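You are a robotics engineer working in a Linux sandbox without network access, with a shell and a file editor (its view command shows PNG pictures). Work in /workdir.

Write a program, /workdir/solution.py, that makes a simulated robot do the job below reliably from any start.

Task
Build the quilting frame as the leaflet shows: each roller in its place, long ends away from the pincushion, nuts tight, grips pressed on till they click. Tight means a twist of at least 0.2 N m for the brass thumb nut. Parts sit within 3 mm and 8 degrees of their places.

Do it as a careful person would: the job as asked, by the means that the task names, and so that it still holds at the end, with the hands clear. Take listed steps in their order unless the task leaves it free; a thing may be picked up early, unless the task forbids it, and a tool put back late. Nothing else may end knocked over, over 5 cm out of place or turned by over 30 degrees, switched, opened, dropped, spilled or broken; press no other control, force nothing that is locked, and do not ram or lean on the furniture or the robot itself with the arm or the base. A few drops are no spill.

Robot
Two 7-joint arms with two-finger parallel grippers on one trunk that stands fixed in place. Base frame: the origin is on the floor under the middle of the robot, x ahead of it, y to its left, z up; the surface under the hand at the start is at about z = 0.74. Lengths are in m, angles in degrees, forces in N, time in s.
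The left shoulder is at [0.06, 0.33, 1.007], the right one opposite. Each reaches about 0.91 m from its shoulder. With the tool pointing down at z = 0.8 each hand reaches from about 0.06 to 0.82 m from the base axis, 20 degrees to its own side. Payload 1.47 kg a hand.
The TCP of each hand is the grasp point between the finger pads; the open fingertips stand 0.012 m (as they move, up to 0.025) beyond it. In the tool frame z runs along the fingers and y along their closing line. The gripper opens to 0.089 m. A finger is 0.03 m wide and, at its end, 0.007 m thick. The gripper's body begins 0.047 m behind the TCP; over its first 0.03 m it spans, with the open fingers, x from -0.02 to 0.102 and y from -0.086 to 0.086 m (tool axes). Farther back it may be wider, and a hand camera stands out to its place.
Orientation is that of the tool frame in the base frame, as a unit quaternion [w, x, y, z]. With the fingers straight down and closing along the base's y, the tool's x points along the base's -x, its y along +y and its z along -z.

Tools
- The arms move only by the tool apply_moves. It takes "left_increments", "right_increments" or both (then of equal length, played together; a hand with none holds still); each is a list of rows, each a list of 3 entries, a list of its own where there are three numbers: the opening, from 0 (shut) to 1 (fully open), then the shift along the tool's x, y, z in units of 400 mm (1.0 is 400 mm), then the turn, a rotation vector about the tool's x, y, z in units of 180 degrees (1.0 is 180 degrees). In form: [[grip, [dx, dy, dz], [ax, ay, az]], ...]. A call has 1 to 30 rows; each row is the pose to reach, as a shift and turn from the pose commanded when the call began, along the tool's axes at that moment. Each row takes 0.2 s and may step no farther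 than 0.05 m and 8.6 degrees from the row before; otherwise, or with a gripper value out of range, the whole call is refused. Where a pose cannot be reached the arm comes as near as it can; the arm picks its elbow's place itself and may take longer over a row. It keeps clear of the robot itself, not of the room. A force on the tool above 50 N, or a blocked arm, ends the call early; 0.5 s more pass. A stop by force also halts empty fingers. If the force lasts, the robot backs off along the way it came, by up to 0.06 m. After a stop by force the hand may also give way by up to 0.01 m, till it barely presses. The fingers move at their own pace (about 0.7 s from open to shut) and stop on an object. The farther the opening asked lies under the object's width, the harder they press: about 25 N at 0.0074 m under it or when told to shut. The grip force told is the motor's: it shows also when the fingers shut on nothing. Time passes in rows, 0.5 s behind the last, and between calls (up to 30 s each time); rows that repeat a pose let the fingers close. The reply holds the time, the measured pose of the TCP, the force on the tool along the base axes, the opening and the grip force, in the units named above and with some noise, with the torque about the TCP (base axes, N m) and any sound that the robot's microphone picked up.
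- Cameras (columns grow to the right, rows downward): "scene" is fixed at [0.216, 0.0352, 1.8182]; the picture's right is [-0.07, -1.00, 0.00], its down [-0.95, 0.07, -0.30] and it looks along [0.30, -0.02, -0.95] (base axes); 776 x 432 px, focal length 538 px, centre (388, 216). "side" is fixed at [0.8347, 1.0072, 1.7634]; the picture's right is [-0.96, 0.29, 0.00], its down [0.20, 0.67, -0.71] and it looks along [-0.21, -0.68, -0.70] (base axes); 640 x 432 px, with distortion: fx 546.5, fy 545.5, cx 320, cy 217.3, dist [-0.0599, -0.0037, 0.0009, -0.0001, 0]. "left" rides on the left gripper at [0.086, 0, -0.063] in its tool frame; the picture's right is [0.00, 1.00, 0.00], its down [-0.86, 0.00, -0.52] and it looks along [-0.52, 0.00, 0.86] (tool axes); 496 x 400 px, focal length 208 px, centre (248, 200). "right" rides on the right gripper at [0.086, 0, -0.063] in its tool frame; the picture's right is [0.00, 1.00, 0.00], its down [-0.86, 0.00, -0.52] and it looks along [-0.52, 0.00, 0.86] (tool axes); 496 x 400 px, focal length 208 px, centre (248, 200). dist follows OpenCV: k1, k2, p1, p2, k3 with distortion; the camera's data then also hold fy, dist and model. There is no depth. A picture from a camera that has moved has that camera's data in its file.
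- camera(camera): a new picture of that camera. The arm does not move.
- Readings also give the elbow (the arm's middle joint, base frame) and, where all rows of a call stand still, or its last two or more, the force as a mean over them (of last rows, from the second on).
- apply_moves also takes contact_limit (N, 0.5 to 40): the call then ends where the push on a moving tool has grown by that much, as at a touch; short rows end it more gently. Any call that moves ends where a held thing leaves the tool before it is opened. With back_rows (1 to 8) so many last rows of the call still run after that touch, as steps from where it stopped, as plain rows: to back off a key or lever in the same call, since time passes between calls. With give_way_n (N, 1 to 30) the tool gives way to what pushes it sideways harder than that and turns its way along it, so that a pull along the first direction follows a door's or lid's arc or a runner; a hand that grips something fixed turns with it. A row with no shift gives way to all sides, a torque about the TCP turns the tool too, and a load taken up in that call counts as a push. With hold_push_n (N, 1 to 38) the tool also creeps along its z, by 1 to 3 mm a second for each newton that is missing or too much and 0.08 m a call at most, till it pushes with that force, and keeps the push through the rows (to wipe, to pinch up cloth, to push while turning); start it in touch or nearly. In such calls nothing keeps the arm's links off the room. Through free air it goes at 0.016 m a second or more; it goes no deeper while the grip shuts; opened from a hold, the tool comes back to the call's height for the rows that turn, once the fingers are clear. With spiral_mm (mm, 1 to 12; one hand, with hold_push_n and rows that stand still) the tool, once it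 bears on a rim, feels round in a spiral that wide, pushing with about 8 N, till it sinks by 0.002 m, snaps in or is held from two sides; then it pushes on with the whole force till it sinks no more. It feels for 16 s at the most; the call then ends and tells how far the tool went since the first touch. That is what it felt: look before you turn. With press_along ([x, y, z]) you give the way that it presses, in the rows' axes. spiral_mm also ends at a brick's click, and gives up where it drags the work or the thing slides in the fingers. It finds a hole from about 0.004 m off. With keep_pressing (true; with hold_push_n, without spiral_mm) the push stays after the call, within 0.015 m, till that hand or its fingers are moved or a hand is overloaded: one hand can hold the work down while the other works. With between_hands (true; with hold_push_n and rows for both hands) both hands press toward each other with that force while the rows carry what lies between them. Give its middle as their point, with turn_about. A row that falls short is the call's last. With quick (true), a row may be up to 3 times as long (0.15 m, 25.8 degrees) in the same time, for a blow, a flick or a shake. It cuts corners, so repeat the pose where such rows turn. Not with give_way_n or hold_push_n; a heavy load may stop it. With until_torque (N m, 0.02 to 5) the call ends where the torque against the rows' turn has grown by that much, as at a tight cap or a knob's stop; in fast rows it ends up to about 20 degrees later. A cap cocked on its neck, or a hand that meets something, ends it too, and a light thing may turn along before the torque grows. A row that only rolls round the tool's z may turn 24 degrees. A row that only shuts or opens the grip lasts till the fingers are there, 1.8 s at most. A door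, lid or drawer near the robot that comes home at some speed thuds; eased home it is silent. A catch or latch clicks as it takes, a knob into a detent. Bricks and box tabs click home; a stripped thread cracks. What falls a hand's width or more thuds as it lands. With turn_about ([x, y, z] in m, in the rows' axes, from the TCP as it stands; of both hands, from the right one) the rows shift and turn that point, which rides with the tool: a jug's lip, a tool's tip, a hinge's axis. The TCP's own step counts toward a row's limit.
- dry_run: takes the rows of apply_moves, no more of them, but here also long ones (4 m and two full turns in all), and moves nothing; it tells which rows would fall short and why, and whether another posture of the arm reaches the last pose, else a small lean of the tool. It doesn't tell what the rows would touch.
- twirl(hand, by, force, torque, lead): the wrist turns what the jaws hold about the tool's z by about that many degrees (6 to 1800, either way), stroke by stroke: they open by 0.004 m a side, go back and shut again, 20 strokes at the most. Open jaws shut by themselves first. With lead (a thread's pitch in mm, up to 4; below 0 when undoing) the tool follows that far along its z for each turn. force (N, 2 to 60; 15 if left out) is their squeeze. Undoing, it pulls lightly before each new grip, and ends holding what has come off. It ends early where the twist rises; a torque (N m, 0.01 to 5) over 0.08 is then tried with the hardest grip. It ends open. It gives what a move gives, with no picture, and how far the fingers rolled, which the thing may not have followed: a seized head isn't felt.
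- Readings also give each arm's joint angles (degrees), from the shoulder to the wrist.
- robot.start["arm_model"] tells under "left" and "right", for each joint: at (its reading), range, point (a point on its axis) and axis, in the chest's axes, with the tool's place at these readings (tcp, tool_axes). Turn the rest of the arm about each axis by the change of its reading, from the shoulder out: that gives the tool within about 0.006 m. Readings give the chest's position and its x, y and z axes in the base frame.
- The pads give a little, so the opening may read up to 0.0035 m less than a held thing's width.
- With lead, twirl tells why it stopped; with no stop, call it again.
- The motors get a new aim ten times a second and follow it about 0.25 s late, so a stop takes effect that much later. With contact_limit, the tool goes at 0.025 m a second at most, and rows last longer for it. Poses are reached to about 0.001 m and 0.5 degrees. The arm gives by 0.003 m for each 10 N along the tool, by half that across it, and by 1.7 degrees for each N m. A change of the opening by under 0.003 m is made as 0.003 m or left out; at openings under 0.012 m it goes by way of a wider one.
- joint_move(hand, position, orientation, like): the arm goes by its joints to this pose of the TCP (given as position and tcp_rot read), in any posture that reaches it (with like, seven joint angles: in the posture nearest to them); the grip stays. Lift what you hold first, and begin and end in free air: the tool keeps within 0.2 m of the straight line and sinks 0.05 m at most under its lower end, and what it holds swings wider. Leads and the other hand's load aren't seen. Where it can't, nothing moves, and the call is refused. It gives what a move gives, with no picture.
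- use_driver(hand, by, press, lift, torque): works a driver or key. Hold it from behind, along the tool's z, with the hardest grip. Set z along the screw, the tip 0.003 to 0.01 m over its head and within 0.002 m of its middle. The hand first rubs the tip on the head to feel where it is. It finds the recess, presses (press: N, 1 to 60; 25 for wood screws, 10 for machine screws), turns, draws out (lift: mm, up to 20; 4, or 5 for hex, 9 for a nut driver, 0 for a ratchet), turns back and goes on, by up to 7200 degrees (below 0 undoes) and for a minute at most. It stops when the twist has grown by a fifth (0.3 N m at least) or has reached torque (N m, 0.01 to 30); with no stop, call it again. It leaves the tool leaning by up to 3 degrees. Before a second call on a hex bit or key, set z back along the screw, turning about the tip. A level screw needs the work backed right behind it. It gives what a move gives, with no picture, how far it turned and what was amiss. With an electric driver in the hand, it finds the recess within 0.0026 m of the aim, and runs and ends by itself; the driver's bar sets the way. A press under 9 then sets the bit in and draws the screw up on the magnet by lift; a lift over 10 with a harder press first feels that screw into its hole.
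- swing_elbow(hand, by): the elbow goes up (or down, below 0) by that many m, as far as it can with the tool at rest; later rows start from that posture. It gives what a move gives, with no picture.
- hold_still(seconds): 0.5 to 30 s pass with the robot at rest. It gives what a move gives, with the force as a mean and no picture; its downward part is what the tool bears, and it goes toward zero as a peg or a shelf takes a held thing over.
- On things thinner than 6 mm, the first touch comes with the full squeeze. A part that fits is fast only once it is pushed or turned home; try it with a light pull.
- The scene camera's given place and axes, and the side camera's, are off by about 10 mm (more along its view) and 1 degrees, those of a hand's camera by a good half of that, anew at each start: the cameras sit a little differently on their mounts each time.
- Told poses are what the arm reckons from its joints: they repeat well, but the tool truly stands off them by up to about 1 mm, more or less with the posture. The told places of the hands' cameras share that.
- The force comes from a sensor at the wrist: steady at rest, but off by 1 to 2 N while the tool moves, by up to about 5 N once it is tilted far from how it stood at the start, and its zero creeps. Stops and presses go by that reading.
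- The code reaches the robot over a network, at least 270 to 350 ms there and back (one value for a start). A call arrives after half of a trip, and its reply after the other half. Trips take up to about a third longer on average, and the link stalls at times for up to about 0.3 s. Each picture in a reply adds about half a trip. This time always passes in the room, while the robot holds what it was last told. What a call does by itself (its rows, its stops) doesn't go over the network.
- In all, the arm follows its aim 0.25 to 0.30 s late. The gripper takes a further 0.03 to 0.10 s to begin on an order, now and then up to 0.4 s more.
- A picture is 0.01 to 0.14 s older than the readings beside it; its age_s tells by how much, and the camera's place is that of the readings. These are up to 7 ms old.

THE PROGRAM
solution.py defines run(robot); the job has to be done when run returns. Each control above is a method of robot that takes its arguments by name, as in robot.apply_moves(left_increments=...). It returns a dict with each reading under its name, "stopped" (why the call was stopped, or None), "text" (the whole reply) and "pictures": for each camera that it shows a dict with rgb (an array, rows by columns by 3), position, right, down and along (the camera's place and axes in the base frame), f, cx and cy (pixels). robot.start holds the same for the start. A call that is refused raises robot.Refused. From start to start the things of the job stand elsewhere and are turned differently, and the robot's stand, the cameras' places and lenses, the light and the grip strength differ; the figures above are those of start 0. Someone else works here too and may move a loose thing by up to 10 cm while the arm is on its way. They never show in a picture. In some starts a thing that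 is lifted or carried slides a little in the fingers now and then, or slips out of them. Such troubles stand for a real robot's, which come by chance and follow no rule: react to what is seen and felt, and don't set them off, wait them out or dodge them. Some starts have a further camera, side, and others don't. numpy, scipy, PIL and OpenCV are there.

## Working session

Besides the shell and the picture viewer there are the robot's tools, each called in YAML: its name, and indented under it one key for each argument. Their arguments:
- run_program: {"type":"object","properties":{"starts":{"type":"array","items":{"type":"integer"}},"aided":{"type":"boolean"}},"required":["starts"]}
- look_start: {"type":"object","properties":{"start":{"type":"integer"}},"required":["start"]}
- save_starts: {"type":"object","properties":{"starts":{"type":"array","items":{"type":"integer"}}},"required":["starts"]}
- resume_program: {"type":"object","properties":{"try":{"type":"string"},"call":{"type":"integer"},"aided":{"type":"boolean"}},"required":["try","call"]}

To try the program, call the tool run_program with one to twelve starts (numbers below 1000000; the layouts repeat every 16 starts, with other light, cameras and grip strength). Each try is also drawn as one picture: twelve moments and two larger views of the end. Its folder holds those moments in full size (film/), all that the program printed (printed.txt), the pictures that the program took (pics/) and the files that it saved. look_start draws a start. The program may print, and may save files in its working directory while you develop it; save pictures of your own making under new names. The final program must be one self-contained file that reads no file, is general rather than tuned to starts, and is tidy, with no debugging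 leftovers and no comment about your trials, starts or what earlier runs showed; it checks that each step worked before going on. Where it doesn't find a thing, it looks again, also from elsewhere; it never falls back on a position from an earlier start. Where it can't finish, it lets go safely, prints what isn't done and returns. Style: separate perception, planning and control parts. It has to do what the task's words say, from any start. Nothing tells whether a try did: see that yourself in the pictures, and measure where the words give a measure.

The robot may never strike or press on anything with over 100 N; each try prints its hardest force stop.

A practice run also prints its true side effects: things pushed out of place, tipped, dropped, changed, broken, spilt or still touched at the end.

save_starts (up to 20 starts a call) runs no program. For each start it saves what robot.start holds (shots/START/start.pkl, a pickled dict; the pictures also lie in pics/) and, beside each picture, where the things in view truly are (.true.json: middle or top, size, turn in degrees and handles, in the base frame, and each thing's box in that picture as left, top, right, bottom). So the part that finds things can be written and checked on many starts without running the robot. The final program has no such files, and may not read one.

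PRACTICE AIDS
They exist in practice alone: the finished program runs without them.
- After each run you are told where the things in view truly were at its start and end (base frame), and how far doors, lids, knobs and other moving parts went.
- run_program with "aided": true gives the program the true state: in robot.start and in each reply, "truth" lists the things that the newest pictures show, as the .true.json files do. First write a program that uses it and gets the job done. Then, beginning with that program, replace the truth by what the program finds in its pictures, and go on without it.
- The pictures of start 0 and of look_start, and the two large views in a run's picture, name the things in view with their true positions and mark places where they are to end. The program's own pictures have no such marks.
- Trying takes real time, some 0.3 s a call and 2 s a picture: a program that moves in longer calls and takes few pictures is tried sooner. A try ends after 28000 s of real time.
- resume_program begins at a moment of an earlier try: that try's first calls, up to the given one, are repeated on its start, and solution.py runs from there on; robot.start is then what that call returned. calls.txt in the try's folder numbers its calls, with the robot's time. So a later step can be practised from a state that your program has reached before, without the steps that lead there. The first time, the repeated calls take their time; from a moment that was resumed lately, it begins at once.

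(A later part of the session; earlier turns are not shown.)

```bash
cd /workdir; ls; wc -l src/*.py; ls dev runs runs/018; cat dev/lg.sh dev/mk.sh dev/mkd.sh; nproc; free -g
```

```text
__pycache__
dev
pics
runs
shots
solution.py
src
start0
   257 src/1_geometry.py
   188 src/2_models.py
   184 src/3_perception.py
   354 src/4_detection.py
    94 src/5_kinematics.py
   454 src/6_planning.py
   125 src/7_arm.py
   519 src/8_job.py
  2175 total
dev:
ba.pkl
ba.py
base0.py
col.pkl
det.py
ed.py
exp1.py
exp_lib.py
fing.py
fx.pkl
geo.py
kin0.py
lg.sh
lib.py
meas.py
mk.sh
mkd.sh
mont.py
mounts.pkl
pl.py
plan.py
proxy.py
t1.py
trace.py

runs:
002_start0
003_start0
004_start13
004_start3
004_start5
004_start7
005_start1
005_start10
005_start13
005_start3
005_start4
005_start5
005_start7
005_start8
006_start2
007_start2
008_start2
009_start2
010_start2
011_start2
012_start2
013_start2
014_start2
015_start2
016_start2
017_start2
017_start4
018_start16
018_start17
018_start19
018_start20
018_start21
018_start24
018_start27
018_start29
#!/bin/bash
sed -e 's/stopped in row \([0-9]*\) ([a-z]* hand): /r\1 /' -e 's/; the commanded pose.*//' -e 's/the force on the tool changed by as much as was asked/touch/' -e "s/'contact_limit'/cl/" -e "s/, /,/g" -e "s/'//g" "$@"
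#!/bin/bash
cd /workdir; cat src/[1-9]*.py "$@" > solution.py; python -m py_compile solution.py
#!/bin/bash
/workdir/dev/mk.sh /workdir/dev/proxy.py /workdir/dev/trace.py
2
               total        used        free      shared  buff/cache   available
Mem:               3           0           3           0           0           3
Swap:              0           0           0ls: cannot access 'runs/018': No such file or directory
```

```bash
cd /workdir; cat src/8_job.py
```

```text
class Crew:
    """Both arms, and how they get about without touching anything."""

    def __init__(self, robot, scene):
        self.scene = scene
        self.arms = left, right = Arm(robot, "left"), Arm(robot, "right")
        left.other, right.other = right, left

    def swing(self, arm, joints, pose=None):
        arm.rise()
        if not arm.held and arm.asked_opening < FULL_OPENING:
            arm.set_opening(FULL_OPENING)
        route = Room(self.scene).route(arm, joints)
        if route is None:
            raise Setback(f"the {arm.side} arm has no clear way")
        for via in route[:-1]:
            arm.swing_to(via)
        arm.swing_to(joints, pose)

    def go_home(self, arm):
        if np.abs(arm.joints - arm.home).max() > 8:
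            self.swing(arm, arm.home)

    def travel(self, arm, pose, joints):
        if not arm.other.engaged:
            self.go_home(arm.other)
        self.swing(arm, joints, pose)

    def look_at(self, point, toward=0, height=0.25, arms=None):
        """Brings the arm that gets there best over a point, and gives that arm."""
        room = Room(self.scene)
        plans = {arm: plan_look(room, arm, point, toward, height) for arm in arms or self.arms}
        arm = min(plans, key=lambda arm: plans[arm][0])
        if plans[arm][0] >= IMPOSSIBLE:
            raise Setback("no camera gets over a place")
        self.travel(arm, *plans[arm][1:])
        return arm

    def come_clear(self):
        """Frees the hands from whatever they were at, and lifts them."""
        for arm in self.arms:
            arm.engaged = False
            arm.loosen()
            arm.rise()


class Scout:
    """Takes the hand cameras to where things can be seen."""

    def __init__(self, robot, crew):
        self.crew, self.scene = crew, crew.scene
        self.pictures = {arm: [robot.start["pictures"][arm.side]] for arm in crew.arms}
        self.last_seen = None  # where a part was before it went missing

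    def calibrated_views(self):
        for arm, pictures in self.pictures.items():
            arm.mount = calibrate_mount(pictures)
        return [View(picture, arm.mount, FULL_OPENING, arm.side) for arm, pictures in self.pictures.items() for picture in pictures[1:]]

    def first_picture(self, arm, pose):
        """Takes a picture from high up. The right elbow, which may be near a wall, is drawn in before the hand turns."""
        drawn_in = [make_pose(pose[:3, 3] + (0.04, 0.04, 0), arm.pose[:3, :3])] if arm.side == "right" else []
        for target in drawn_in + [pose]:
            with contextlib.suppress(Setback):
                arm.swing_to(first_posture(arm, target), target)
        self.pictures[arm].append(arm.picture())

    def survey(self):
        """Finds how the cameras sit, then the mat, the base and the loose parts."""
        scene, (left, right) = self.scene, self.crew.arms
        for ahead, height, tilt in ((0.42, 1.05, 31), (0.46, 1.14, 31), (0.40, 1.12, 20), (0.48, 1.08, 38)):
            for arm, y in ((left, 0.28), (right, -0.20)):
                self.first_picture(arm, make_pose((ahead, y, height), tool_rotation(0, tilt)))
            views = self.calibrated_views()
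            if scene.find_mat(views) and scene.find_base(views):
                break
        else:
            raise Setback("the mat and the base are not to be seen")
        for arm in (right, left):
            arm.home = plan_home(Room(scene), arm)
        for arm, y in ((left, 0.33), (left, 0.12), (right, -0.10), (right, -0.31)):
            with contextlib.suppress(Setback):
                self.pictures[arm].append(self.crew.look_at(carry(scene.mat, (-0.15, y, 0)), arms=[arm]).picture())
        views = self.calibrated_views()
        scene.find_mat(views)
        scene.find_base(views)
        scene.find_parts(views)

    def search(self, kinds):
        """Looks from one place after another till no part of these kinds is missing."""
        scene, views = self.scene, []
        start = scene.mat[:3, 3] if self.last_seen is None else self.last_seen
        spots = [carry(scene.mat, (x, y, 0)) for x in (-0.15, 0.04) for y in (0.36, 0.12, -0.12, -0.36)]
        spots.sort(key=lambda spot: norm(spot - start))
        for point, toward in [(start, 0), (start, 50)] + [(spot, toward) for toward in (30, -40) for spot in spots]:
            if all(scene.missing(kind) <= 0 for kind in kinds):
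                return
            with contextlib.suppress(Setback):
                views = [self.crew.look_at(point * (1, 1, 0) + MAT * Z, toward).look()] + views[:2]
                scene.track_frame(views[0])
                scene.forget_moved(views[0])
                scene.find_parts(views)

    def find_frame(self):
        """Makes sure of where the frame stands, from high up."""
        scene, views = self.scene, []
        for y, toward in ((0, 0), (0.1, 30), (-0.1, -30)):
            views.append(self.crew.look_at(scene.base[:3, 3] + (-0.06, y, 0), toward, 0.36).look())
            if scene.track_frame(views[-1]) or scene.find_base(views):
                return
        raise Setback("the base is not to be seen")

    def inspect(self, seat):
        """How far short of its seat a part is, as seen from up to three sides; None if it is not there."""
        for toward in (0, 70, -70):
            with contextlib.suppress(Setback):
                point = carry(self.scene.base, seat.pose[:3, 3])
                view = self.crew.look_at(point - turn(Z, toward) @ X * 0.05, toward, 0.17).look()
                self.scene.track_frame(view)
                height = self.scene.height_over_seat(view, seat)
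                if height is not None:
                    return height
        return None


class Porter:
    """Takes parts from the table and sets them down on it."""

    def __init__(self, crew, scout):
        self.crew, self.scout, self.scene = crew, scout, crew.scene

    def sight_part(self, transfer):
        """Looks at a part from far and from near, and gives the transfer as it has to be for what was seen."""
        scene, arm, part, pick = self.scene, transfer.arm, transfer.part, transfer.pick
        self.scout.last_seen = part.middle()
        self.crew.travel(arm, pick.above, pick.joints)
        far = arm.look()
        scene.forget_moved(far)
        scene.find_parts([far])
        if part not in scene.loose:
            raise Setback(f"a {part.kind.name} is not where it was")
        clearance = Room(scene).lifts([pick.tool], hand_points(FULL_OPENING))[0, -1] + 0.012
        arm.move(shifted(pick.tool, np.clip(clearance, 0.045, pick.above[2, 3] - pick.tool[2, 3]) * Z), wait=2)
        near = arm.look()
        others = [other for other in scene.loose if other is not part]
        seen = scene.identify([near, far], part.kind, part.middle(), heading(part.pose[:3, 0]), others)
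        if seen is None or seen.score < FOUND:
            scene.loose.remove(part)
            raise Setback(f"a {part.kind.name} is not where it was")
        part.pose = seen.pose
        transfer = plan_transfer(Room(scene, part), [arm], part, transfer.goal, keep=pick.tool)
        if transfer is None or np.any(np.greater(gap(transfer.pick.tool, pick.tool), (0.025, 25))):
            raise Setback(f"a {part.kind.name} lies otherwise than it seemed")
        return transfer

    def take(self, transfer):
        """Takes a part and lifts it. Gives the visit with which it is to be put at its goal."""
        arm, part, kind = transfer.arm, transfer.part, transfer.part.kind
        try:
            transfer = self.sight_part(transfer)
            pick = transfer.pick
            arm.move(make_pose((*pick.tool[:2, 3], arm.pose[2, 3]), pick.tool[:3, :3]), opening=pick.opening, wait=2)
            if arm.move(pick.tool, step=0.005, contact_limit=4) and arm.pose[2, 3] > pick.tool[2, 3] + 0.003:
                raise Setback(f"the hand met something over a {kind.name}")
            hold = inverse(arm.pose) @ pick.tool @ pick.hold
            hold[1, 3] = 0
            arm.set_opening(0)
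            if abs(arm.opening - kind.width + 0.001) > 0.004:
                arm.set_opening(max(pick.opening, arm.opening + 0.006))
                raise Setback(f"the hand did not close on a {kind.name}")
        except Setback:
            part.misses.append(transfer.pick.tool)
            raise
        self.scene.loose.remove(part)
        arm.held = Part(kind, hold)
        arm.rise()
        return transfer.place

    def set_down(self, arm, goal, place):
        """Puts the held part on a free spot of the mat."""
        kind = arm.held.kind
        self.scout.last_seen = goal.pose[:3, 3]
        self.crew.travel(arm, place.above, place.joints)
        view = arm.look()
        arm.held.pose = held_pose(view, arm.held)
        self.scene.forget_moved(view, arm.held)
        tool = aligned(arm.pose, arm.held, goal.pose)
        arm.move(shifted(tool, 0.05 * Z))
        if arm.move(shifted(tool, (place.raised - 0.001) * Z), step=0.005, contact_limit=3) and arm.pose[2, 3] > tool[2, 3] + 0.008:
            raise Setback(f"the spot for a {kind.name} is not free")
        self.scene.loose.append(Part(kind, goal.pose))
        arm.let_go()

    def put_away(self, arm):
        """Sets the held part down on any free spot."""
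        room = Room(self.scene)
        for goal in spots_for(room, arm.held.kind, arm.pose[1, 3], 12):
            place = plan_place(room, arm, arm.held, goal)
            if place:
                return self.set_down(arm, goal, place)
        raise Setback(f"there is no free spot for a {arm.held.kind.name}")


def search_pattern(pitch, stretch, count):
    """Offsets on a square grid, the likeliest first. The aim is less sure, by a stretch, along the line of sight."""
    offsets = pitch * np.array(list(itertools.product(range(-5, 6), repeat=2)))
    return offsets[np.argsort(((offsets / (stretch, 1)) ** 2).sum(1), kind="stable")[:count]]


class Fitter:
    """Puts held parts on the frame."""

    def __init__(self, crew, scout):
        self.crew, self.scout, self.scene = crew, scout, crew.scene

    def aim(self, arm, seat):
        """Sees the held part and its seat in one picture, and gives the tool's pose with the part on the seat."""
        view = arm.look()
        arm.held.pose = held_pose(view, arm.held)
        hiding = [(seat.kind.shape, view.tool @ arm.held.pose)]
        if not self.scene.track_frame(view, hiding):
            raise Setback("the base is not where it was")
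        return aligned(arm.pose, arm.held, self.scene.locate(view, seat, hiding))

    @staticmethod
    def feel_in(arm, tool, way, entry, depth, pattern):
        """Taps round the aim till the part goes on by a depth, and gives the aim that worked."""
        across = unit(np.cross(np.cross(way, tool[:3, 1]), way))
        along, level = np.cross(way, across), entry
        for a, b in pattern:
            aim = shifted(tool, a * along + b * across)
            back = shifted(arm.pose, (level + 0.0025 - (arm.pose[:3, 3] - tool[:3, 3]) @ way) * way)
            inward = [shifted(aim, d * way) for d in np.arange(level + 0.0025, entry - depth - 0.0014, -0.0015)]
            if not arm.play([back, inward[0]] + inward, contact_limit=2.5):
                return aim
            reached = (arm.pose[:3, 3] - tool[:3, 3]) @ way
            if reached < entry - depth + 0.002:
                return aim
            level = max(reached, entry - 0.002)
        arm.shift(0.015 * way, step=0.005)
        raise Setback(f"the {arm.held.kind.name} does not go on")

    @staticmethod
    def slide_home(arm, tool):
        """Lowers a part that has gone on; where it binds, the hand gives way to the side."""
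        for limit in (4, 5, 7, 10):
            free = arm.force
            if not arm.move(tool, step=0.005, contact_limit=limit) or arm.pose[2, 3] - tool[2, 3] < 0.003:
                return
            tool = shifted(tool, np.clip(0.0005 * (arm.force - free), -0.0015, 0.0015) * (1, 1, 0))
        raise Setback(f"the {arm.held.kind.name} binds")

    def lower_on(self, arm, seat, tool):
        """Puts a part on from above and lets it go."""
        kind = seat.kind
        arm.move(make_pose((*tool[:2, 3], arm.pose[2, 3]), tool[:3, :3]), step=0.01)
        if kind in ROLLERS + (PINCUSHION,):
            if arm.move(shifted(tool, (seat.entry + 0.016) * Z), step=0.005, wait=2, contact_limit=4):
                raise Setback(f"the {kind.name} met something on its way down")
            tool = self.aim(arm, seat)
        arm.move(shifted(tool, (seat.entry + 0.005) * Z), step=0.005, contact_limit=3)
        if kind in ROLLERS:
            tool = self.feel_in(arm, tool, Z, seat.entry, seat.entry - 0.001, search_pattern(0.0015, 2, 21))
        elif kind is PINCUSHION:
            tool = self.feel_in(arm, tool, Z, seat.entry, seat.entry, search_pattern(0.0025, 1.5, 21))
        else:
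            tool = self.feel_in(arm, tool, Z, seat.entry, 0.007, search_pattern(0.0012, 1.8, 33))
        raised = Room(self.scene).squeeze([tool], kind.width + 0.006)[0][0]
        self.slide_home(arm, shifted(tool, (seat.drop if kind is NUTS else min(raised, seat.drop)) * Z))
        arm.let_go()

    @contextlib.contextmanager
    def backed(self, arm, seat, way):
        """Has the other hand stand behind the short end of the roller that a grip goes on."""
        other, arm.engaged = arm.other, True
        backstop = plan_backstop(Room(self.scene), other, self.scene.base @ make_pose((ROLLER_X, seat.pose[1, 3], AXLE_Z)))
        if backstop is None:
            raise Setback("no hand can back the roller")
        self.crew.travel(other, backstop.above, backstop.joints)
        other.set_opening(0)
        other.move(shifted(backstop.tool, 0.03 * Z))
        try:
            if other.move(backstop.tool, step=0.005, contact_limit=4):
                raise Setback("the hand met something behind the roller")
            if not other.shift(0.022 * way, step=0.0015, contact_limit=2):
                raise Setback("the hand did not find the roller's short end")
            yield
        finally:
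            arm.engaged = False
            other.shift(-0.012 * way, step=0.005)
            other.rise()

    def press_on(self, arm, seat, tool, way):
        """Presses a grip on its axle till it clicks, and lets it go."""
        with self.backed(arm, seat, way):
            ready = shifted(tool, (seat.entry + 0.018) * way)
            arm.move(make_pose((*ready[:2, 3], arm.pose[2, 3]), ready[:3, :3]))
            if arm.move(ready, step=0.005, wait=2, contact_limit=4):
                raise Setback("the grip met something on its way down")
            tool = self.aim(arm, seat)
            arm.move(shifted(tool, (seat.entry + 0.005) * way), step=0.005, contact_limit=3)
            self.feel_in(arm, tool, way, seat.entry, 0.007, search_pattern(0.0014, 1.5, 37))
            try:
                for force in (22, 28, 33):
                    arm.play([arm.pose] * 15, hold_push_n=force, press_along=(arm.pose[:3, :3].T @ -way).tolist())
                    if "snap" in arm.heard or "click" in arm.heard:
                        break
                else:
                    print("A grip was pressed on without a click being heard.")
                arm.shift(0.00045 * force * way, step=0.002)
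            finally:
                arm.let_go(way)

    def put_on(self, arm, seat, place):
        """Takes the held part to its seat, aims, and puts it on."""
        self.scout.last_seen = carry(self.scene.base, seat.pose[:3, 3])
        self.crew.travel(arm, place.above, place.joints)
        way = self.scene.base[:3, :3] @ seat.pose[:3, 2]
        arm.move(first_look(place.tool, arm.held, way), step=0.005, wait=3, contact_limit=4)
        tool = self.aim(arm, seat)
        if np.any(np.greater(gap(tool, place.tool), (0.02, 8))):
            raise Setback(f"the {seat.kind.name} or its seat has shifted")
        if seat.kind is GRIPS:
            self.press_on(arm, seat, tool, way)
        else:
            self.lower_on(arm, seat, tool)

    def fit(self, arm, seat, place):
        """Puts the held part on its seat, with a fresh look and plan after a setback, and checks that it is there."""
        for _ in range(3):
            try:
                self.put_on(arm, seat, place)
                break
            except Setback as setback:
                print(f"Setback: {setback}.")
                self.crew.come_clear()
                self.scout.find_frame()
                place = arm.held and plan_place(Room(self.scene), arm, arm.held, seat_goal(self.scene, seat))
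                if not place:
                    break
        if arm.held:
            raise Setback(f"the {seat.kind.name} cannot be put on as it is held")
        view = arm.look()
        self.scene.track_frame(view, [(seat.kind.shape, self.scene.base @ seat.pose)])
        if self.scene.height_over_seat(view, seat) is None and self.scout.inspect(seat) is None:
            raise Setback(f"the {seat.kind.name} is not on its seat")
        self.scene.filled.append(seat)


class NutRunner:
    """Runs a nut down its stud, stroke by stroke, till the pads slip on it."""
    PITCH, STALLED, TIGHT = 0.001, 0.13, 0.2

    def __init__(self, crew, seat):
        self.crew, self.scene, self.seat = crew, crew.scene, seat
        self.nut = self.seat_point() + 0.005 * Z
        self.strokes = plan_strokes(Room(self.scene, seat), crew.arms, self.seat_point())
        if self.strokes is None:
            raise Setback("no hand can turn a nut")
        self.arm = self.strokes.arm

    def seat_point(self):
        return carry(self.scene.base, self.seat.pose[:3, 3])

    def pose(self, toward):
        return stroke_pose(self.nut, toward, self.strokes.tilt)

    def swivel(self, start, end, opening, pause, lead=0.0):
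        """Waits so many rows for the fingers, and then turns about the stud."""
        step = 20 if self.strokes.tilt == 0 or abs(end - start) <= 60 else 8
        headings = np.linspace(start, end, 1 + int(np.ceil(abs(end - start) / step)))
        rows = [shifted(self.pose(toward), lead * (toward - start) / 360 * Z) for toward in headings]
        self.arm.play(rows[:1] * pause + rows[1:], opening, quick=step > 8)

    def torque(self):
        """The torque on the hand about the stud."""
        return (self.arm.torque + np.cross(self.arm.pose[:3, 3] - self.nut, self.arm.force))[2]

    def unloaded_torque(self):
        self.arm.play([self.arm.pose] * 4, STROKE_OPENING)
        return self.torque()

    def approach(self):
        arm, middle = self.arm, self.strokes.middle
        above = travel_pose(self.pose(middle))
        cost, joints = Room(self.scene).posture(arm, above, self.strokes.joints, 30)
        self.crew.travel(arm, above, joints if cost < IMPOSSIBLE else self.strokes.joints)
        arm.move(shifted(self.pose(middle), 0.022 * Z), opening=STROKE_OPENING, wait=2)
        view = arm.look()
        if not self.scene.track_frame(view):
            raise Setback("the base is not where it was")
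        self.nut = locate_nut([view], self.seat_point() + 0.005 * Z, 0.001)
        arm.move(shifted(self.pose(middle), 0.020 * Z))
        if arm.move(self.pose(middle), step=0.005, contact_limit=4) and gap(arm.pose, self.pose(middle))[0] > 0.003:
            raise Setback("the hand met something at a nut")
        self.swivel(middle, self.strokes.first, STROKE_OPENING, 1)

    def run_down(self):
        """Turns till the twist rises with the nut down on the bar. Every few strokes it looks where the nut is."""
        first, last, lowest = self.strokes.first, self.strokes.last, self.seat_point()[2]
        idle = 0.0
        for count in range(int(10 * 360 / (first - last))):
            self.swivel(first, last, 0, 3, self.PITCH)
            loaded = self.torque()
            self.nut[2] = max(self.nut[2] - self.PITCH * (first - last) / 360, lowest - 0.001)
            if count % 4 and loaded - idle < self.STALLED:
                self.swivel(last, first, STROKE_OPENING, 2)
                continue
            idle, views = self.unloaded_torque(), [self.arm.look()]
            self.swivel(last, first, STROKE_OPENING, 0)
            self.arm.play([self.arm.pose] * 2)
            self.nut = locate_nut(views + [self.arm.look()], self.nut, 0.002)
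            if loaded - idle > self.STALLED and self.nut[2] < lowest + 0.0025:
                return
        raise Setback("a nut does not run down")

    def tighten(self):
        """Gives short brisk strokes, and tells the greatest twist that the nut has borne."""
        first, twists = self.strokes.first, []
        end = max(self.strokes.last, first - 60)
        while len(twists) < 2 or (max(twists) < 1.1 * self.TIGHT and len(twists) < 6):
            self.swivel(first, end, 0, 4)
            twists.append(self.torque() - self.unloaded_torque())
            self.swivel(end, first, STROKE_OPENING, 0)
        return max(twists)

    def run(self):
        self.approach()
        self.run_down()
        twist = self.tighten()
        self.arm.shift(0.03 * Z, step=0.01, wait=2)
        self.scene.track_frame(self.arm.look())
        return twist


class Job:
    """Does the steps of the leaflet in their order."""

    def __init__(self, robot):
        self.scene, self.steps = Scene(), leaflet_steps()
        self.crew = Crew(robot, self.scene)
        self.scout = Scout(robot, self.crew)
        self.porter, self.fitter = Porter(self.crew, self.scout), Fitter(self.crew, self.scout)
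        self.twists = {}  # for each nut's seat the twist that it was done up with

    def open_seats(self, seats):
        return [seat for seat in seats if seat not in self.scene.filled]

    def persist(self, action, done, patience):
        """Repeats an action till something is done. After a setback the hands are freed and emptied first."""
        troubled = False
        while not done():
            try:
                if troubled:
                    self.empty_hands()
                troubled = False
                action()
            except Setback as setback:
                print(f"Setback: {setback}.")
                troubled, patience = True, patience - 1
                if patience < 0:
                    raise

    def empty_hands(self):
        self.crew.come_clear()
        for arm in self.crew.arms:
            if arm.held:
                self.porter.put_away(arm)

    def move_a_part(self, seats):
        """Takes one part to one of these seats, or to a spot from which it can get there."""
        seats = self.open_seats(seats)
        self.scout.search({seat.kind for seat in seats})
        transfer = plan_next(self.scene, self.crew.arms, seats)
        if transfer is None:
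            self.scene.loose = [part for part in self.scene.loose if all(part.kind is not seat.kind for seat in seats)]
            raise Setback(f"no {seats[0].kind.name} can be taken")
        place = self.porter.take(transfer)
        if transfer.goal.seat:
            self.fitter.fit(transfer.arm, transfer.goal.seat, place)
        else:
            self.porter.set_down(transfer.arm, transfer.goal, place)

    def do_up(self, seat):
        self.twists[seat] = NutRunner(self.crew, seat).run()

    def build(self):
        self.scout.survey()
        for seats in self.steps:
            self.persist(functools.partial(self.move_a_part, seats), lambda: not self.open_seats(seats), 6 + 2 * len(seats))
            for seat in seats if seats[0].kind is NUTS else ():
                self.persist(functools.partial(self.do_up, seat), lambda: seat in self.twists, 4)

    def withdraw(self):
        """Lets go safely and takes the hands away."""
        if self.scene.base is not None:
            with contextlib.suppress(Setback):
                self.empty_hands()
            for arm in self.crew.arms:
                with contextlib.suppress(Setback):
                    self.crew.go_home(arm)

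    def undone(self):
        seats = [seat for seats in self.steps for seat in seats]
        lacking = [f"a {seat.kind.name} is not on" for seat in self.open_seats(seats)]
        return lacking + ["a nut is not tight" for seat in seats if seat.kind is NUTS and self.twists.get(seat, 0) < NutRunner.TIGHT]


def run(robot):
    job = Job(robot)
    try:
        job.build()
    except Setback:
        print("The job cannot be finished.")
    finally:
        job.withdraw()
    print(f"Not done: {', '.join(job.undone())}." if job.undone() else "The frame is built.")
```

```bash
cd /workdir; cat src/6_planning.py
```

```text
MARGINS = np.array([0.001, 0.003, 0.006, 0.012])  # gaps between the hand and other things
MARGIN_COSTS = np.array([0, 5.0, 1.5, 0.4])
TRAVEL_HEIGHT = MAT + STUD_TOP + 0.027
EASY_POSTURE, POSTURE_SCALE = np.array([20, 0, 0, 100, 0, 60, 0]), np.array([70, 80, 70, 200, 70, 200, 250])
IMPOSSIBLE = 1e3
STROKE_OPENING = 0.035
FINGER_TAPER = 0.5  # how fast a finger's bulk grows from its tip


@functools.lru_cache(maxsize=32)
def hand_points(opening):
    """Points on the surface of the hand. All but the fingers' ends are given some extra room."""
    fingers = finger_solids(opening)
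    bulk = [Solid(s.centre - s.half - 0.002, s.centre + s.half + 0.002, s.axis) for s in fingers[4:] + list(PALM_SOLIDS)]
    backs = [(x, side * (opening / 2 + 0.007 + FINGER_TAPER * up), tip_length(opening) - up)
             for x in np.linspace(-0.016, 0.016, 9) for side in (1, -1) for up in np.arange(0.002, 0.045, 0.003)]
    return np.float32(np.concatenate([s.skin(0.004) for s in fingers[:4]] + [s.skin(0.007) for s in bulk] + [backs]))


@functools.lru_cache(maxsize=None)
def part_points(kind):
    return np.concatenate([solid.skin(0.008) for solid in kind.shape.solids])


def easy_postures(arm, pose):
    """The postures for a pose, with costs for being near a joint's limit, stretched out or unusual."""
    joints = arm.kinematics.postures(pose, 7)
    spare = np.minimum(arm.kinematics.limits[:, 1] - joints, joints - arm.kinematics.limits[:, 0])
    cost = (np.maximum(0, 30 - spare) ** 2).sum(1) / 200 + np.maximum(0, 52 - joints[:, 3]) ** 2 / 100
    return joints, cost + (((joints - EASY_POSTURE) / POSTURE_SCALE) ** 2).sum(1)


def first_posture(arm, pose):
    """A posture for a pose while the room is unknown: on its way the arm swings out no farther than it has to."""
    joints, cost = easy_postures(arm, pose)
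    plain = np.abs(joints[:, [0, 4]]).max(1) < 75
    centres, radii = arm.kinematics.spheres(np.linspace(arm.joints, joints[plain], 9))
    rightmost = (radii - centres[..., 1]).max(-1)
    outward = np.maximum(0, rightmost.max(0) - np.maximum(rightmost[0], 0.46)) + np.maximum(0, rightmost[-1] - 0.45) / 20
    sinking = np.maximum(0, min(arm.pose[2, 3], pose[2, 3]) - centres[:, :, -1, 2].min(0))
    return joints[plain][np.argmin(cost[plain] + 2000 * (outward + sinking))]


def terraces(solid, pose):
    """Heights, with the outlines of flat layers up to them, that together cover a solid from above."""
    points = carry(pose, solid.corners)
    top = points[:, 2].max()
    if solid.axis is None or abs(pose[2, solid.axis]) > 0.05:
        return [(top, points)]
    levels = top - solid.half[solid.across[0]] * np.array([2.1, 0.7, 0.4, 0.2, 0])
    return [(high, points[points[:, 2] > low - 0.002]) for low, high in zip(levels, levels[1:])]


class Room:
    """What the hands and the arms have to keep clear of. Grips on the frame leave room for each other by design."""

    def __init__(self, scene, *without):
        self.scene, self.grid = scene, scene.grid(0.0015)
        things = [(BASE, scene.base)] + ([] if scene.rack is None else [(RACK, scene.rack)])
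        things += [(part.kind.shape, part.pose) for part in scene.loose if part not in without]
        things += [(seat.kind.shape, scene.base @ seat.pose) for seat in scene.filled if seat not in without and seat.kind is not GRIPS]
        layers = [layer for shape, pose in things for solid in shape.solids for layer in terraces(solid, pose)]
        tops = np.zeros(self.grid.size, np.float32)
        for height, points in sorted(layers + terraces(RING, scene.base), key=lambda layer: layer[0]):
            self.grid.paint(tops, points, height)
        ground = np.float32(scene.ground(self.grid.points(0), 0.003) + 0.0015)
        self.heights = np.stack([np.maximum(ground, cv2.dilate(tops, disc(round(m / self.grid.cell))) + m / 2) for m in MARGINS], -1)

    def free_space(self, points):
        """The distance from the leaflet, which leans back behind the mat, and from the wall to the mat's right."""
        x, y, z = np.moveaxis(carry(inverse(self.scene.mat), points), -1, 0)
        leaflet = np.maximum(0.9 * (MAT_HALF[0] + 0.005 + 0.45 * z - x), np.abs(y) - 0.33)
        return np.minimum(leaflet, y + MAT_HALF[1] + 0.2)

    def lifts(self, poses, points):
        """For each pose and each margin, by how much the points have to be raised to keep that margin."""
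        lifts = []
        for pose in poses:
            placed = points @ np.float32(pose[:3, :3].T) + np.float32(pose[:3, 3])
            low = placed[placed[:, 2] < max(TRAVEL_HEIGHT + 0.03, placed[:, 2].min() + 0.01)]
            lift = (self.heights[self.grid.cells(low)] - low[:, 2:]).max(0)
            lifts.append(np.where(self.free_space(placed[::7]).min() < MARGINS, IMPOSSIBLE, lift))
        return np.array(lifts)

    def squeeze(self, poses, opening):
        """For each pose how far the hand has to be raised to touch nothing, and a cost for how narrow it then is."""
        lifts = self.lifts(poses, hand_points(opening))
        raised = np.maximum(lifts[:, 0], 0)
        return raised, (lifts > raised[:, None] + MARGINS / 2 + 1e-4) @ MARGIN_COSTS

    def arm_gaps(self, arm, joints, other_joints):
        """How near each posture comes to the room, the things on the table, the shoulder's column and the other arm."""
        centres, radii = arm.kinematics.spheres(joints)
        links, link_radii = centres[..., :-2, :], radii[:-2]
        beside_frame = np.abs(carry(inverse(self.scene.base), links)[..., :2]) - BOARD_HALF
        frame = np.maximum(beside_frame.max(-1), links[..., 2] - MAT - STUD_TOP)
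        room = np.minimum(np.minimum(self.free_space(links), frame), links[..., 2] - MAT - LEG) - link_radii
        from_shoulder = centres[..., 3:, :] - arm.kinematics.shoulder
        from_shoulder[..., 2] = np.maximum(from_shoulder[..., 2], 0)
        column = np.linalg.norm(from_shoulder, axis=-1) - radii[3:] - 0.075
        others, other_radii = arm.other.kinematics.spheres(other_joints)
        apart = np.linalg.norm(centres[..., None, :] - others, axis=-1) - radii[:, None] - other_radii
        return np.minimum(np.minimum(room.min(-1), column.min(-1)), apart.min((-1, -2)))

    def posture(self, arm, pose, near=None, pull=90.0):
        """The cost and the joint angles of the best posture for a pose."""
        joints, cost = easy_postures(arm, pose)
        if not len(joints):
            return IMPOSSIBLE, None
        if near is not None:
            cost += (((joints - near) / pull) ** 2).sum(1)
        likely = np.argsort(cost)[:120:2]
        gaps = self.arm_gaps(arm, joints[likely], arm.other.joints if arm.other.engaged else arm.other.home)
        cost = cost[likely] + 60 * np.maximum(0, 0.04 - gaps) + IMPOSSIBLE * (gaps < 0.005)
        return cost.min(), joints[likely[cost.argmin()]]

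    def clear_way(self, arm, start, end):
        """Whether the arm, its hand and its load keep clear while the joints go straight to other angles."""
        way = np.linspace(start, end, 3 + int(np.abs(end - start).max() / 6))
        points = np.float32(np.r_[hand_points(FULL_OPENING)[::5], arm.load_points()])
        lifts = self.lifts([arm.kinematics.forward(joints) for joints in way], points)[:, 2]
        gaps = self.arm_gaps(arm, way, arm.other.joints)
        return lifts[1:-1].max() < max(-0.012, lifts[0]) and gaps[1:].min() > min(0, gaps[0] - 0.005)

    def vias(self, arm, end):
        """Postures above and nearer to the robot than the straight way to another one."""
        first, last, vias = arm.kinematics.forward(arm.joints), arm.kinematics.forward(end), []
        for rise, back, share in itertools.product((0.06, 0.13), (0.03, 0.11), (0.5, 0.2, 0.8, 0, 1)):
            joints = arm.joints + share * (end - arm.joints)
            pose = arm.kinematics.forward(joints)
            pose[:3, 3] = between(first, last, share)[:3, 3] + rise * Z - back * X
            cost, via = self.posture(arm, pose, joints, 30)
            vias += [via] * bool(cost < IMPOSSIBLE)
        return vias + [arm.home]

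    def route(self, arm, end):
        """The fewest postures that lead to another one through free air, or None."""
        if self.clear_way(arm, arm.joints, end):
            return [end]
        ways, unreached = [[arm.joints]], dict(enumerate(self.vias(arm, end)))
        for way in ways:
            for k in [k for k, via in unreached.items() if self.clear_way(arm, way[-1], via)]:
                ways.append(way + [unreached.pop(k)])
                if self.clear_way(arm, ways[-1][-1], end):
                    return ways[-1][1:] + [end]
        return None


def equivalents(kind, pose):
    """The poses in which a part looks the same and its y axis is about level."""
    x, _, z = pose[:3, :3].T
    if kind in ROLLERS:
        across = unit(np.cross(Z, x))
        return [make_pose(pose[:3, 3], np.c_[x, across, np.cross(x, across)])]
    if not kind.long and abs(z[2]) < np.cos(np.radians(10)):
        across = unit(np.cross(Z, z))
        pose = make_pose(pose[:3, 3], np.c_[np.cross(across, z), across, z])
    step = 180 if kind.long or abs(z[2]) < np.cos(np.radians(10)) else 15
    poses = [pose @ make_pose(ORIGIN, turn(Z, spin)) for spin in range(0, 360, step)]
    if kind in (LEGS, BARS):
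        poses += [p @ turned(np.eye(4), turn(Y, 180), kind.middle) for p in poses]
        poses = [p for p in poses if p[2, 2] > -0.5]
    return [p for p in poses if abs(p[2, 1]) < 0.3]


def biting(kind, pose, tilt, toward, along):
    """The tool's pose with the part between the pads, so far along it, and the fingers leaning by tilt from straight down."""
    square = pose @ make_pose((along, 0, kind.bite), tool_rotation(toward))
    tool = square @ make_pose(ORIGIN, turn(Y, tilt - tilt_of(square)))
    return tool @ make_pose((0.008 * np.clip(tilt / 25, -1, 1), 0, kind.depth - tip_length(kind.width)))


def travel_pose(tool, load=()):
    """The pose straight above at which the hand and its load pass over everything."""
    lowest = carry(tool, np.r_[hand_points(FULL_OPENING)[::5], np.reshape(load, (-1, 3))])[:, 2].min()
    return shifted(tool, (TRAVEL_HEIGHT - min(lowest, tool[2, 3] + 0.024 * tool[2, 2])) * Z)


@dataclass
class Visit:
    """A pose for the tool, and the posture in which to come down to it."""
    tool: np.ndarray
    cost: float
    opening: float
    hold: np.ndarray  # the part's pose in the tool's frame
    raised: float = 0.0
    above: np.ndarray = None
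    joints: np.ndarray = None


@dataclass
class Goal:
    """Where a part is to be put: a seat on the frame, or a free spot on the mat."""
    pose: np.ndarray
    drop: float = 0.003
    seat: Seat = None


def seat_goal(scene, seat):
    return Goal(scene.base @ seat.pose, seat.drop, seat)


@dataclass
class Transfer:
    """How an arm takes a part and puts it at a goal. The cost includes a move that has to follow."""
    arm: object
    part: Part
    goal: Goal
    pick: Visit
    place: Visit
    cost: float


def reachable(room, arm, kind, visits, bound=IMPOSSIBLE, keep=None):
    """The cheapest of some visits once the arm's postures count too. With keep, straying from that pose costs."""
    def price(visit):
        return visit.cost + (0 if keep is None else np.dot(gap(keep, visit.tool), (150, 1 / 6)))

    best = None
    for visit in sorted(visits, key=price):
        cost = price(visit)
        if cost + 0.3 >= bound:
            break
        low_cost, low = room.posture(arm, visit.tool, None if keep is None else arm.joints, 40)
        if cost + low_cost < bound:
            above = travel_pose(visit.tool, carry(visit.hold, part_points(kind)))
            high_cost, joints = room.posture(arm, above, low, 40)
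            if cost + max(low_cost, high_cost) < bound:
                bound = cost + max(low_cost, high_cost)
                best = replace(visit, cost=bound, above=above, joints=joints)
    return best


def possible_picks(room, part):
    """Ways to take a part, grouped by how they hold it."""
    kind, groups = part.kind, {}
    tilts = (-15, 0, 10, 20, 30, 40) if kind.long else (-24, -19, -14, 0, 10, 20, 30, 40, 55, 70)
    alongs = (0, 0.02, -0.02, 0.04, -0.04, 0.07, -0.07) if kind.long else (0,)
    options = list(itertools.product(equivalents(kind, part.pose), tilts, (0, 180) if kind in ROLLERS else (0,), alongs))
    tools = [biting(kind, *option) for option in options]
    for spare, spare_cost in ((0.016, 0), (0.008, 2)) if options else ():
        for (frame, tilt, _, along), tool, raised, narrow in zip(options, tools, *room.squeeze(tools, kind.width + spare)):
            tool = shifted(tool, raised * Z)
            hold = inverse(tool) @ frame
            bite = carry(hold, (along, 0, kind.bite))
            if abs(bite[0]) < 0.0115 and bite[2] < tip_length(kind.width) - 0.0008:
                missed = sum(distance < 0.012 and angle < 20 for distance, angle in (gap(tool, miss) for miss in part.misses))
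                cost = narrow + spare_cost + 400 * raised + (tilt / 28) ** 2 + 70 * abs(along) + 6 * missed
                key = along, *np.round(hold[:3, 0 if kind in ROLLERS else 2] * 8), *np.round(hold[:3, 0] * kind.long)
                groups.setdefault(key, []).append(Visit(tool, cost, kind.width + spare, hold))
    return sorted(groups.values(), key=lambda group: min(visit.cost for visit in group))


def possible_places(room, kind, hold, goal):
    """Ways to put a held part at a goal. A long part goes on the frame only when held near its middle."""
    off_middle = abs(carry(inverse(hold), tip_length(kind.width) * Z)[0])
    tools = [pose @ inverse(hold) for pose in equivalents(kind, goal.pose)]
    tools = [tool for tool in tools if -26 < tilt_of(tool) < 82]
    if not tools or (goal.seat and off_middle > 0.055):
        return []
    opening = kind.width + 0.006
    return [Visit(tool, narrow + 100 * raised + (tilt_of(tool) / 40) ** 2, opening, hold, raised)
            for tool, raised, narrow in zip(tools, *room.squeeze(tools, opening)) if raised <= goal.drop]


def plan_place(room, arm, held, goal, bound=40):
    return reachable(room, arm, held.kind, possible_places(room, held.kind, held.pose, goal), bound)


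def plan_transfer(room, arms, part, goal, keep=None, picks=None):
    """The best way for one of the arms to take a part and put it at a goal, or None."""
    best, bound = None, 60
    for group in possible_picks(room, part) if picks is None else picks:
        if min(visit.cost for visit in group) + 1 > bound or not possible_places(room, part.kind, group[0].hold, goal):
            continue
        for arm in arms:
            pick = reachable(room, arm, part.kind, group, bound - 0.5, keep)
            place = pick and plan_place(room, arm, Part(part.kind, pick.hold), goal, bound - pick.cost)
            if place:
                bound = pick.cost + place.cost
                best = Transfer(arm, part, goal, pick, place, bound)
    return best


def free_spots(room, kind, rest, near):
    """Poses on the mat, well apart and the nearest to a point first, where a part can be set down."""
    scene, points, spots = room.scene, np.float32(part_points(kind)), []
    for x, y, yaw in itertools.product(np.arange(-0.13, 0.14, 0.02), np.arange(-0.38, 0.39, 0.02), np.arange(0, max(rest.period, 1), 90)):
        pose = make_pose(ORIGIN, scene.mat[:3, :3] @ turn(Z, yaw) @ rest.rotation)
        offsets = carry(pose, points - kind.middle)
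        pose[:3, 3] = carry(scene.mat, (x, y, 0)) * (1, 1, 0) + (MAT - offsets[:, 2].min()) * Z - pose[:3, :3] @ kind.middle
        spots.append((norm(pose[:2, 3] - near[:2]), pose))
    chosen = []
    for _, pose in sorted(spots, key=lambda spot: spot[0]):
        placed = carry(pose, points[::3])
        if any(gap(pose, other)[0] < 0.05 and gap(pose, other)[1] < 20 for other in chosen) or not scene.over_mat(placed, -0.012).all():
            continue
        if room.heights[room.grid.cells(np.r_[placed, placed + 0.008 * pose[:3, 1], placed - 0.008 * pose[:3, 1]])][:, -1].max() < MAT + 0.003:
            chosen.append(pose)
            yield pose


def spots_for(room, kind, y, count):
    """Free spots near the mat's front edge, for the usual way of lying first."""
    near = carry(room.scene.mat, (-0.1, 0, 0)) * (1, 0, 1) + y * Y
    for rest in [rest for rest in kind.rests if not rest.on_rack][:1 if kind.long else 2]:
        yield from (Goal(pose) for pose in itertools.islice(free_spots(room, kind, rest, near), count))


def plan_relay(room, arms, part, goal):
    """A way to get a part to a free spot from which it can go on to its goal, or None."""
    picks, found = possible_picks(room, part), []
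    for spot in spots_for(room, part.kind, goal.pose[1, 3] / 3, 10) if picks else ():
        transfer = plan_transfer(room, arms, part, spot, picks=picks)
        onward = transfer and plan_transfer(room, arms, Part(part.kind, spot.pose), goal)
        if onward:
            found.append(replace(transfer, cost=transfer.cost + onward.cost + 3))
        if len(found) == 3:
            break
    return min(found, key=lambda transfer: transfer.cost, default=None)


def plan_clearing(scene, arms, part):
    """A way to move a neighbour away that keeps the hands from a part, or None."""
    def distance(other):
        return norm(other.middle() - part.middle())

    for other in sorted((other for other in scene.loose if other is not part and distance(other) < 0.13), key=distance):
        room = Room(scene, other)
        if possible_picks(Room(scene, part, other), part):
            spots = (spot for spot in spots_for(room, other.kind, scene.mat[1, 3], 14) if gap(spot.pose, part.pose)[0] > 0.14)
            for transfer in filter(None, (plan_transfer(room, arms, other, spot) for spot in spots)):
                return transfer
    return None


def plan_next(scene, arms, seats):
    """The next transfer toward filling some seats, or None. Parts from the left go to seats on the left, and go first."""
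    options = []
    for kind in dict.fromkeys(seat.kind for seat in seats):
        parts = sorted((part for part in scene.loose if part.kind is kind), key=lambda part: -part.middle()[1])
        goals = sorted((seat_goal(scene, seat) for seat in seats if seat.kind is kind), key=lambda goal: -goal.pose[1, 3])
        options += [(len(part.misses) + (i != j) / 2, part, goal) for i, part in enumerate(parts) for j, goal in enumerate(goals)]
    options = [option[1:] for option in sorted(options, key=lambda option: option[0])]
    best = None
    for planner, count, good_enough in ((plan_transfer, 8, 9), (plan_relay, 3, 18)):
        for part, goal in options[:count]:
            if best is None or best.cost > good_enough:
                transfer = planner(Room(scene, part), arms, part, goal)
                best = transfer if transfer and (best is None or transfer.cost < best.cost) else best
    return best or next(filter(None, (plan_clearing(scene, arms, part) for part in dict(options))), None)


def aligned(tool, held, target):
    """The tool's pose, turned as little as can be, with the held part at a target."""
    axis = 0 if held.kind.long else 2
    now, wanted = tool[:3, :3] @ held.pose[:3, axis], target[:3, axis]
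    rotation = shortest_turn(now, wanted * np.sign(now @ wanted)) @ tool[:3, :3]
    return make_pose(carry(target, held.kind.middle) - rotation @ carry(held.pose, held.kind.middle), rotation)


def first_look(tool, held, way):
    """A pose over a seat, with the part just higher than the studs and so far aside that it does not hide them."""
    if held.kind is GRIPS:
        aside = 0.03 * way
    elif held.kind in (CHEEKS, BARS):
        aside = 0.017 * tool[:3, 1]
    else:
        aside = -0.022 * unit(np.cross(tool[:3, 1], -Z)) * (held.kind in (LEGS, NUTS))
    lowest = carry(tool, np.r_[carry(held.pose, part_points(held.kind)), hand_points(held.kind.width)])[:, 2].min()
    return shifted(tool, aside + (MAT + STUD_TOP + 0.008 - lowest) * Z)


def plan_home(room, arm):
    """A posture out of the other arm's way."""
    poses = [make_pose((0.33, y * arm.kinematics.outward, 1.08), tool_rotation(0, 10)) for y in (0.42, 0.38, 0.34, 0.30, 0.26)]
    postures = [room.posture(arm, pose) for pose in poses if room.free_space(pose[:3, 3]) > 0.17]
    return min(((cost + 0.3 * k, joints) for k, (cost, joints) in enumerate(postures)), key=lambda option: option[0])[1]


def plan_look(room, arm, point, toward, height):
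    """The cost, the pose and the posture with which a hand camera sees a point from a height above it."""
    options = []
    for swing, tilt in itertools.product((0, 25, -25, 50, -50, 80, -80), (31, 20, 10, 0)):
        rotation = tool_rotation(toward + swing, tilt)
        sight = rotation @ TOLD_MOUNT[:3, 2]
        pose = make_pose(point + sight * height / sight[2] - rotation @ TOLD_MOUNT[:3, 3], rotation)
        cost, joints = room.posture(arm, pose, arm.joints, 150)
        blocked = room.lifts([pose], hand_points(FULL_OPENING))[0, -1] > -0.02
        options.append((cost + abs(swing) / 40 + (31 - tilt) / 15 + IMPOSSIBLE * blocked, pose, joints))
    return min(options, key=lambda option: option[0])


@dataclass
class Strokes:
    """An arm, the lean of its fingers, and the headings between which it turns a nut."""
    arm: object
    tilt: float
    first: float
    last: float
    middle: float
    joints: np.ndarray  # at the middle heading


def plan_strokes(room, arms, nut):
    """The strokes with the widest arc, or None."""
    best, best_merit = None, 25
    headings = np.arange(-180, 180, 8)
    for tilt in (0, 15, 30, 40):
        tools = [stroke_pose(nut, toward, tilt) for toward in headings]
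        raised, narrow = room.squeeze(tools, STROKE_OPENING)
        for arm in arms:
            postures = [room.posture(arm, tool) if up < 0.001 else (IMPOSSIBLE, None) for tool, up in zip(tools, raised)]
            seed = int(np.argmin([cost for cost, _ in postures] + narrow))
            if postures[seed][0] > 6:
                continue
            ends = []
            for way in (1, -1):
                k, joints = 0, postures[seed][1]
                while abs(k) < 18 and raised[(seed + k + way) % len(tools)] < 0.001:
                    cost, onward = room.posture(arm, tools[(seed + k + way) % len(tools)], joints, 12)
                    if cost > 6:
                        break
                    k, joints = k + way, onward
                ends.append(headings[seed] + 8 * k)
            merit = (ends[0] - ends[1]) * (1 - tilt / 200) * (1.0 if arm.side == "left" else 0.85)
            if merit > best_merit:
                best, best_merit = Strokes(arm, tilt, *ends, headings[seed], postures[seed][1]), merit
        if best_merit > 150:
            break
    return best


def stroke_pose(nut, toward, tilt):
    """The tool's pose on a nut, with the lowest corner of the pads just above the nut's foot."""
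    rotation = tool_rotation(toward, tilt)
    tool = make_pose(nut + NUTS.bite * Z, rotation) @ make_pose((0.008 * min(1, tilt / 25), 0, -tip_length(NUTS.width)))
    corner = carry(tool, (-0.016, 0, tip_length(NUTS.width)))
    return shifted(tool, rotation[:, 2] * (nut[2] + 0.0025 - corner[2]) / rotation[2, 2])


def plan_backstop(room, arm, roller):
    """The pose and posture in which shut fingers stand a little way behind a roller's short end."""
    options, along = [], roller[:3, 0]
    for lean, half in itertools.product((0, 10, -10, 20, -20, 30, -30), (180, 0)):
        rotation = turn(along, lean) @ tool_rotation(heading(along) + half)
        tip = carry(roller, (-SHORT_END - 0.016 - 0.012, 0, 0)) + 0.007 * rotation[:, 2]
        tool = make_pose(tip - tip_length(0) * rotation[:, 2], rotation)
        raised, narrow = room.squeeze([tool], 0)
        if raised[0] < 0.001:
            options.append(Visit(tool, narrow[0] + (lean / 15) ** 2 + (half == 0), 0, make_pose(-0.05 * Z)))
    return reachable(room, arm, NUTS, options, 30)
```

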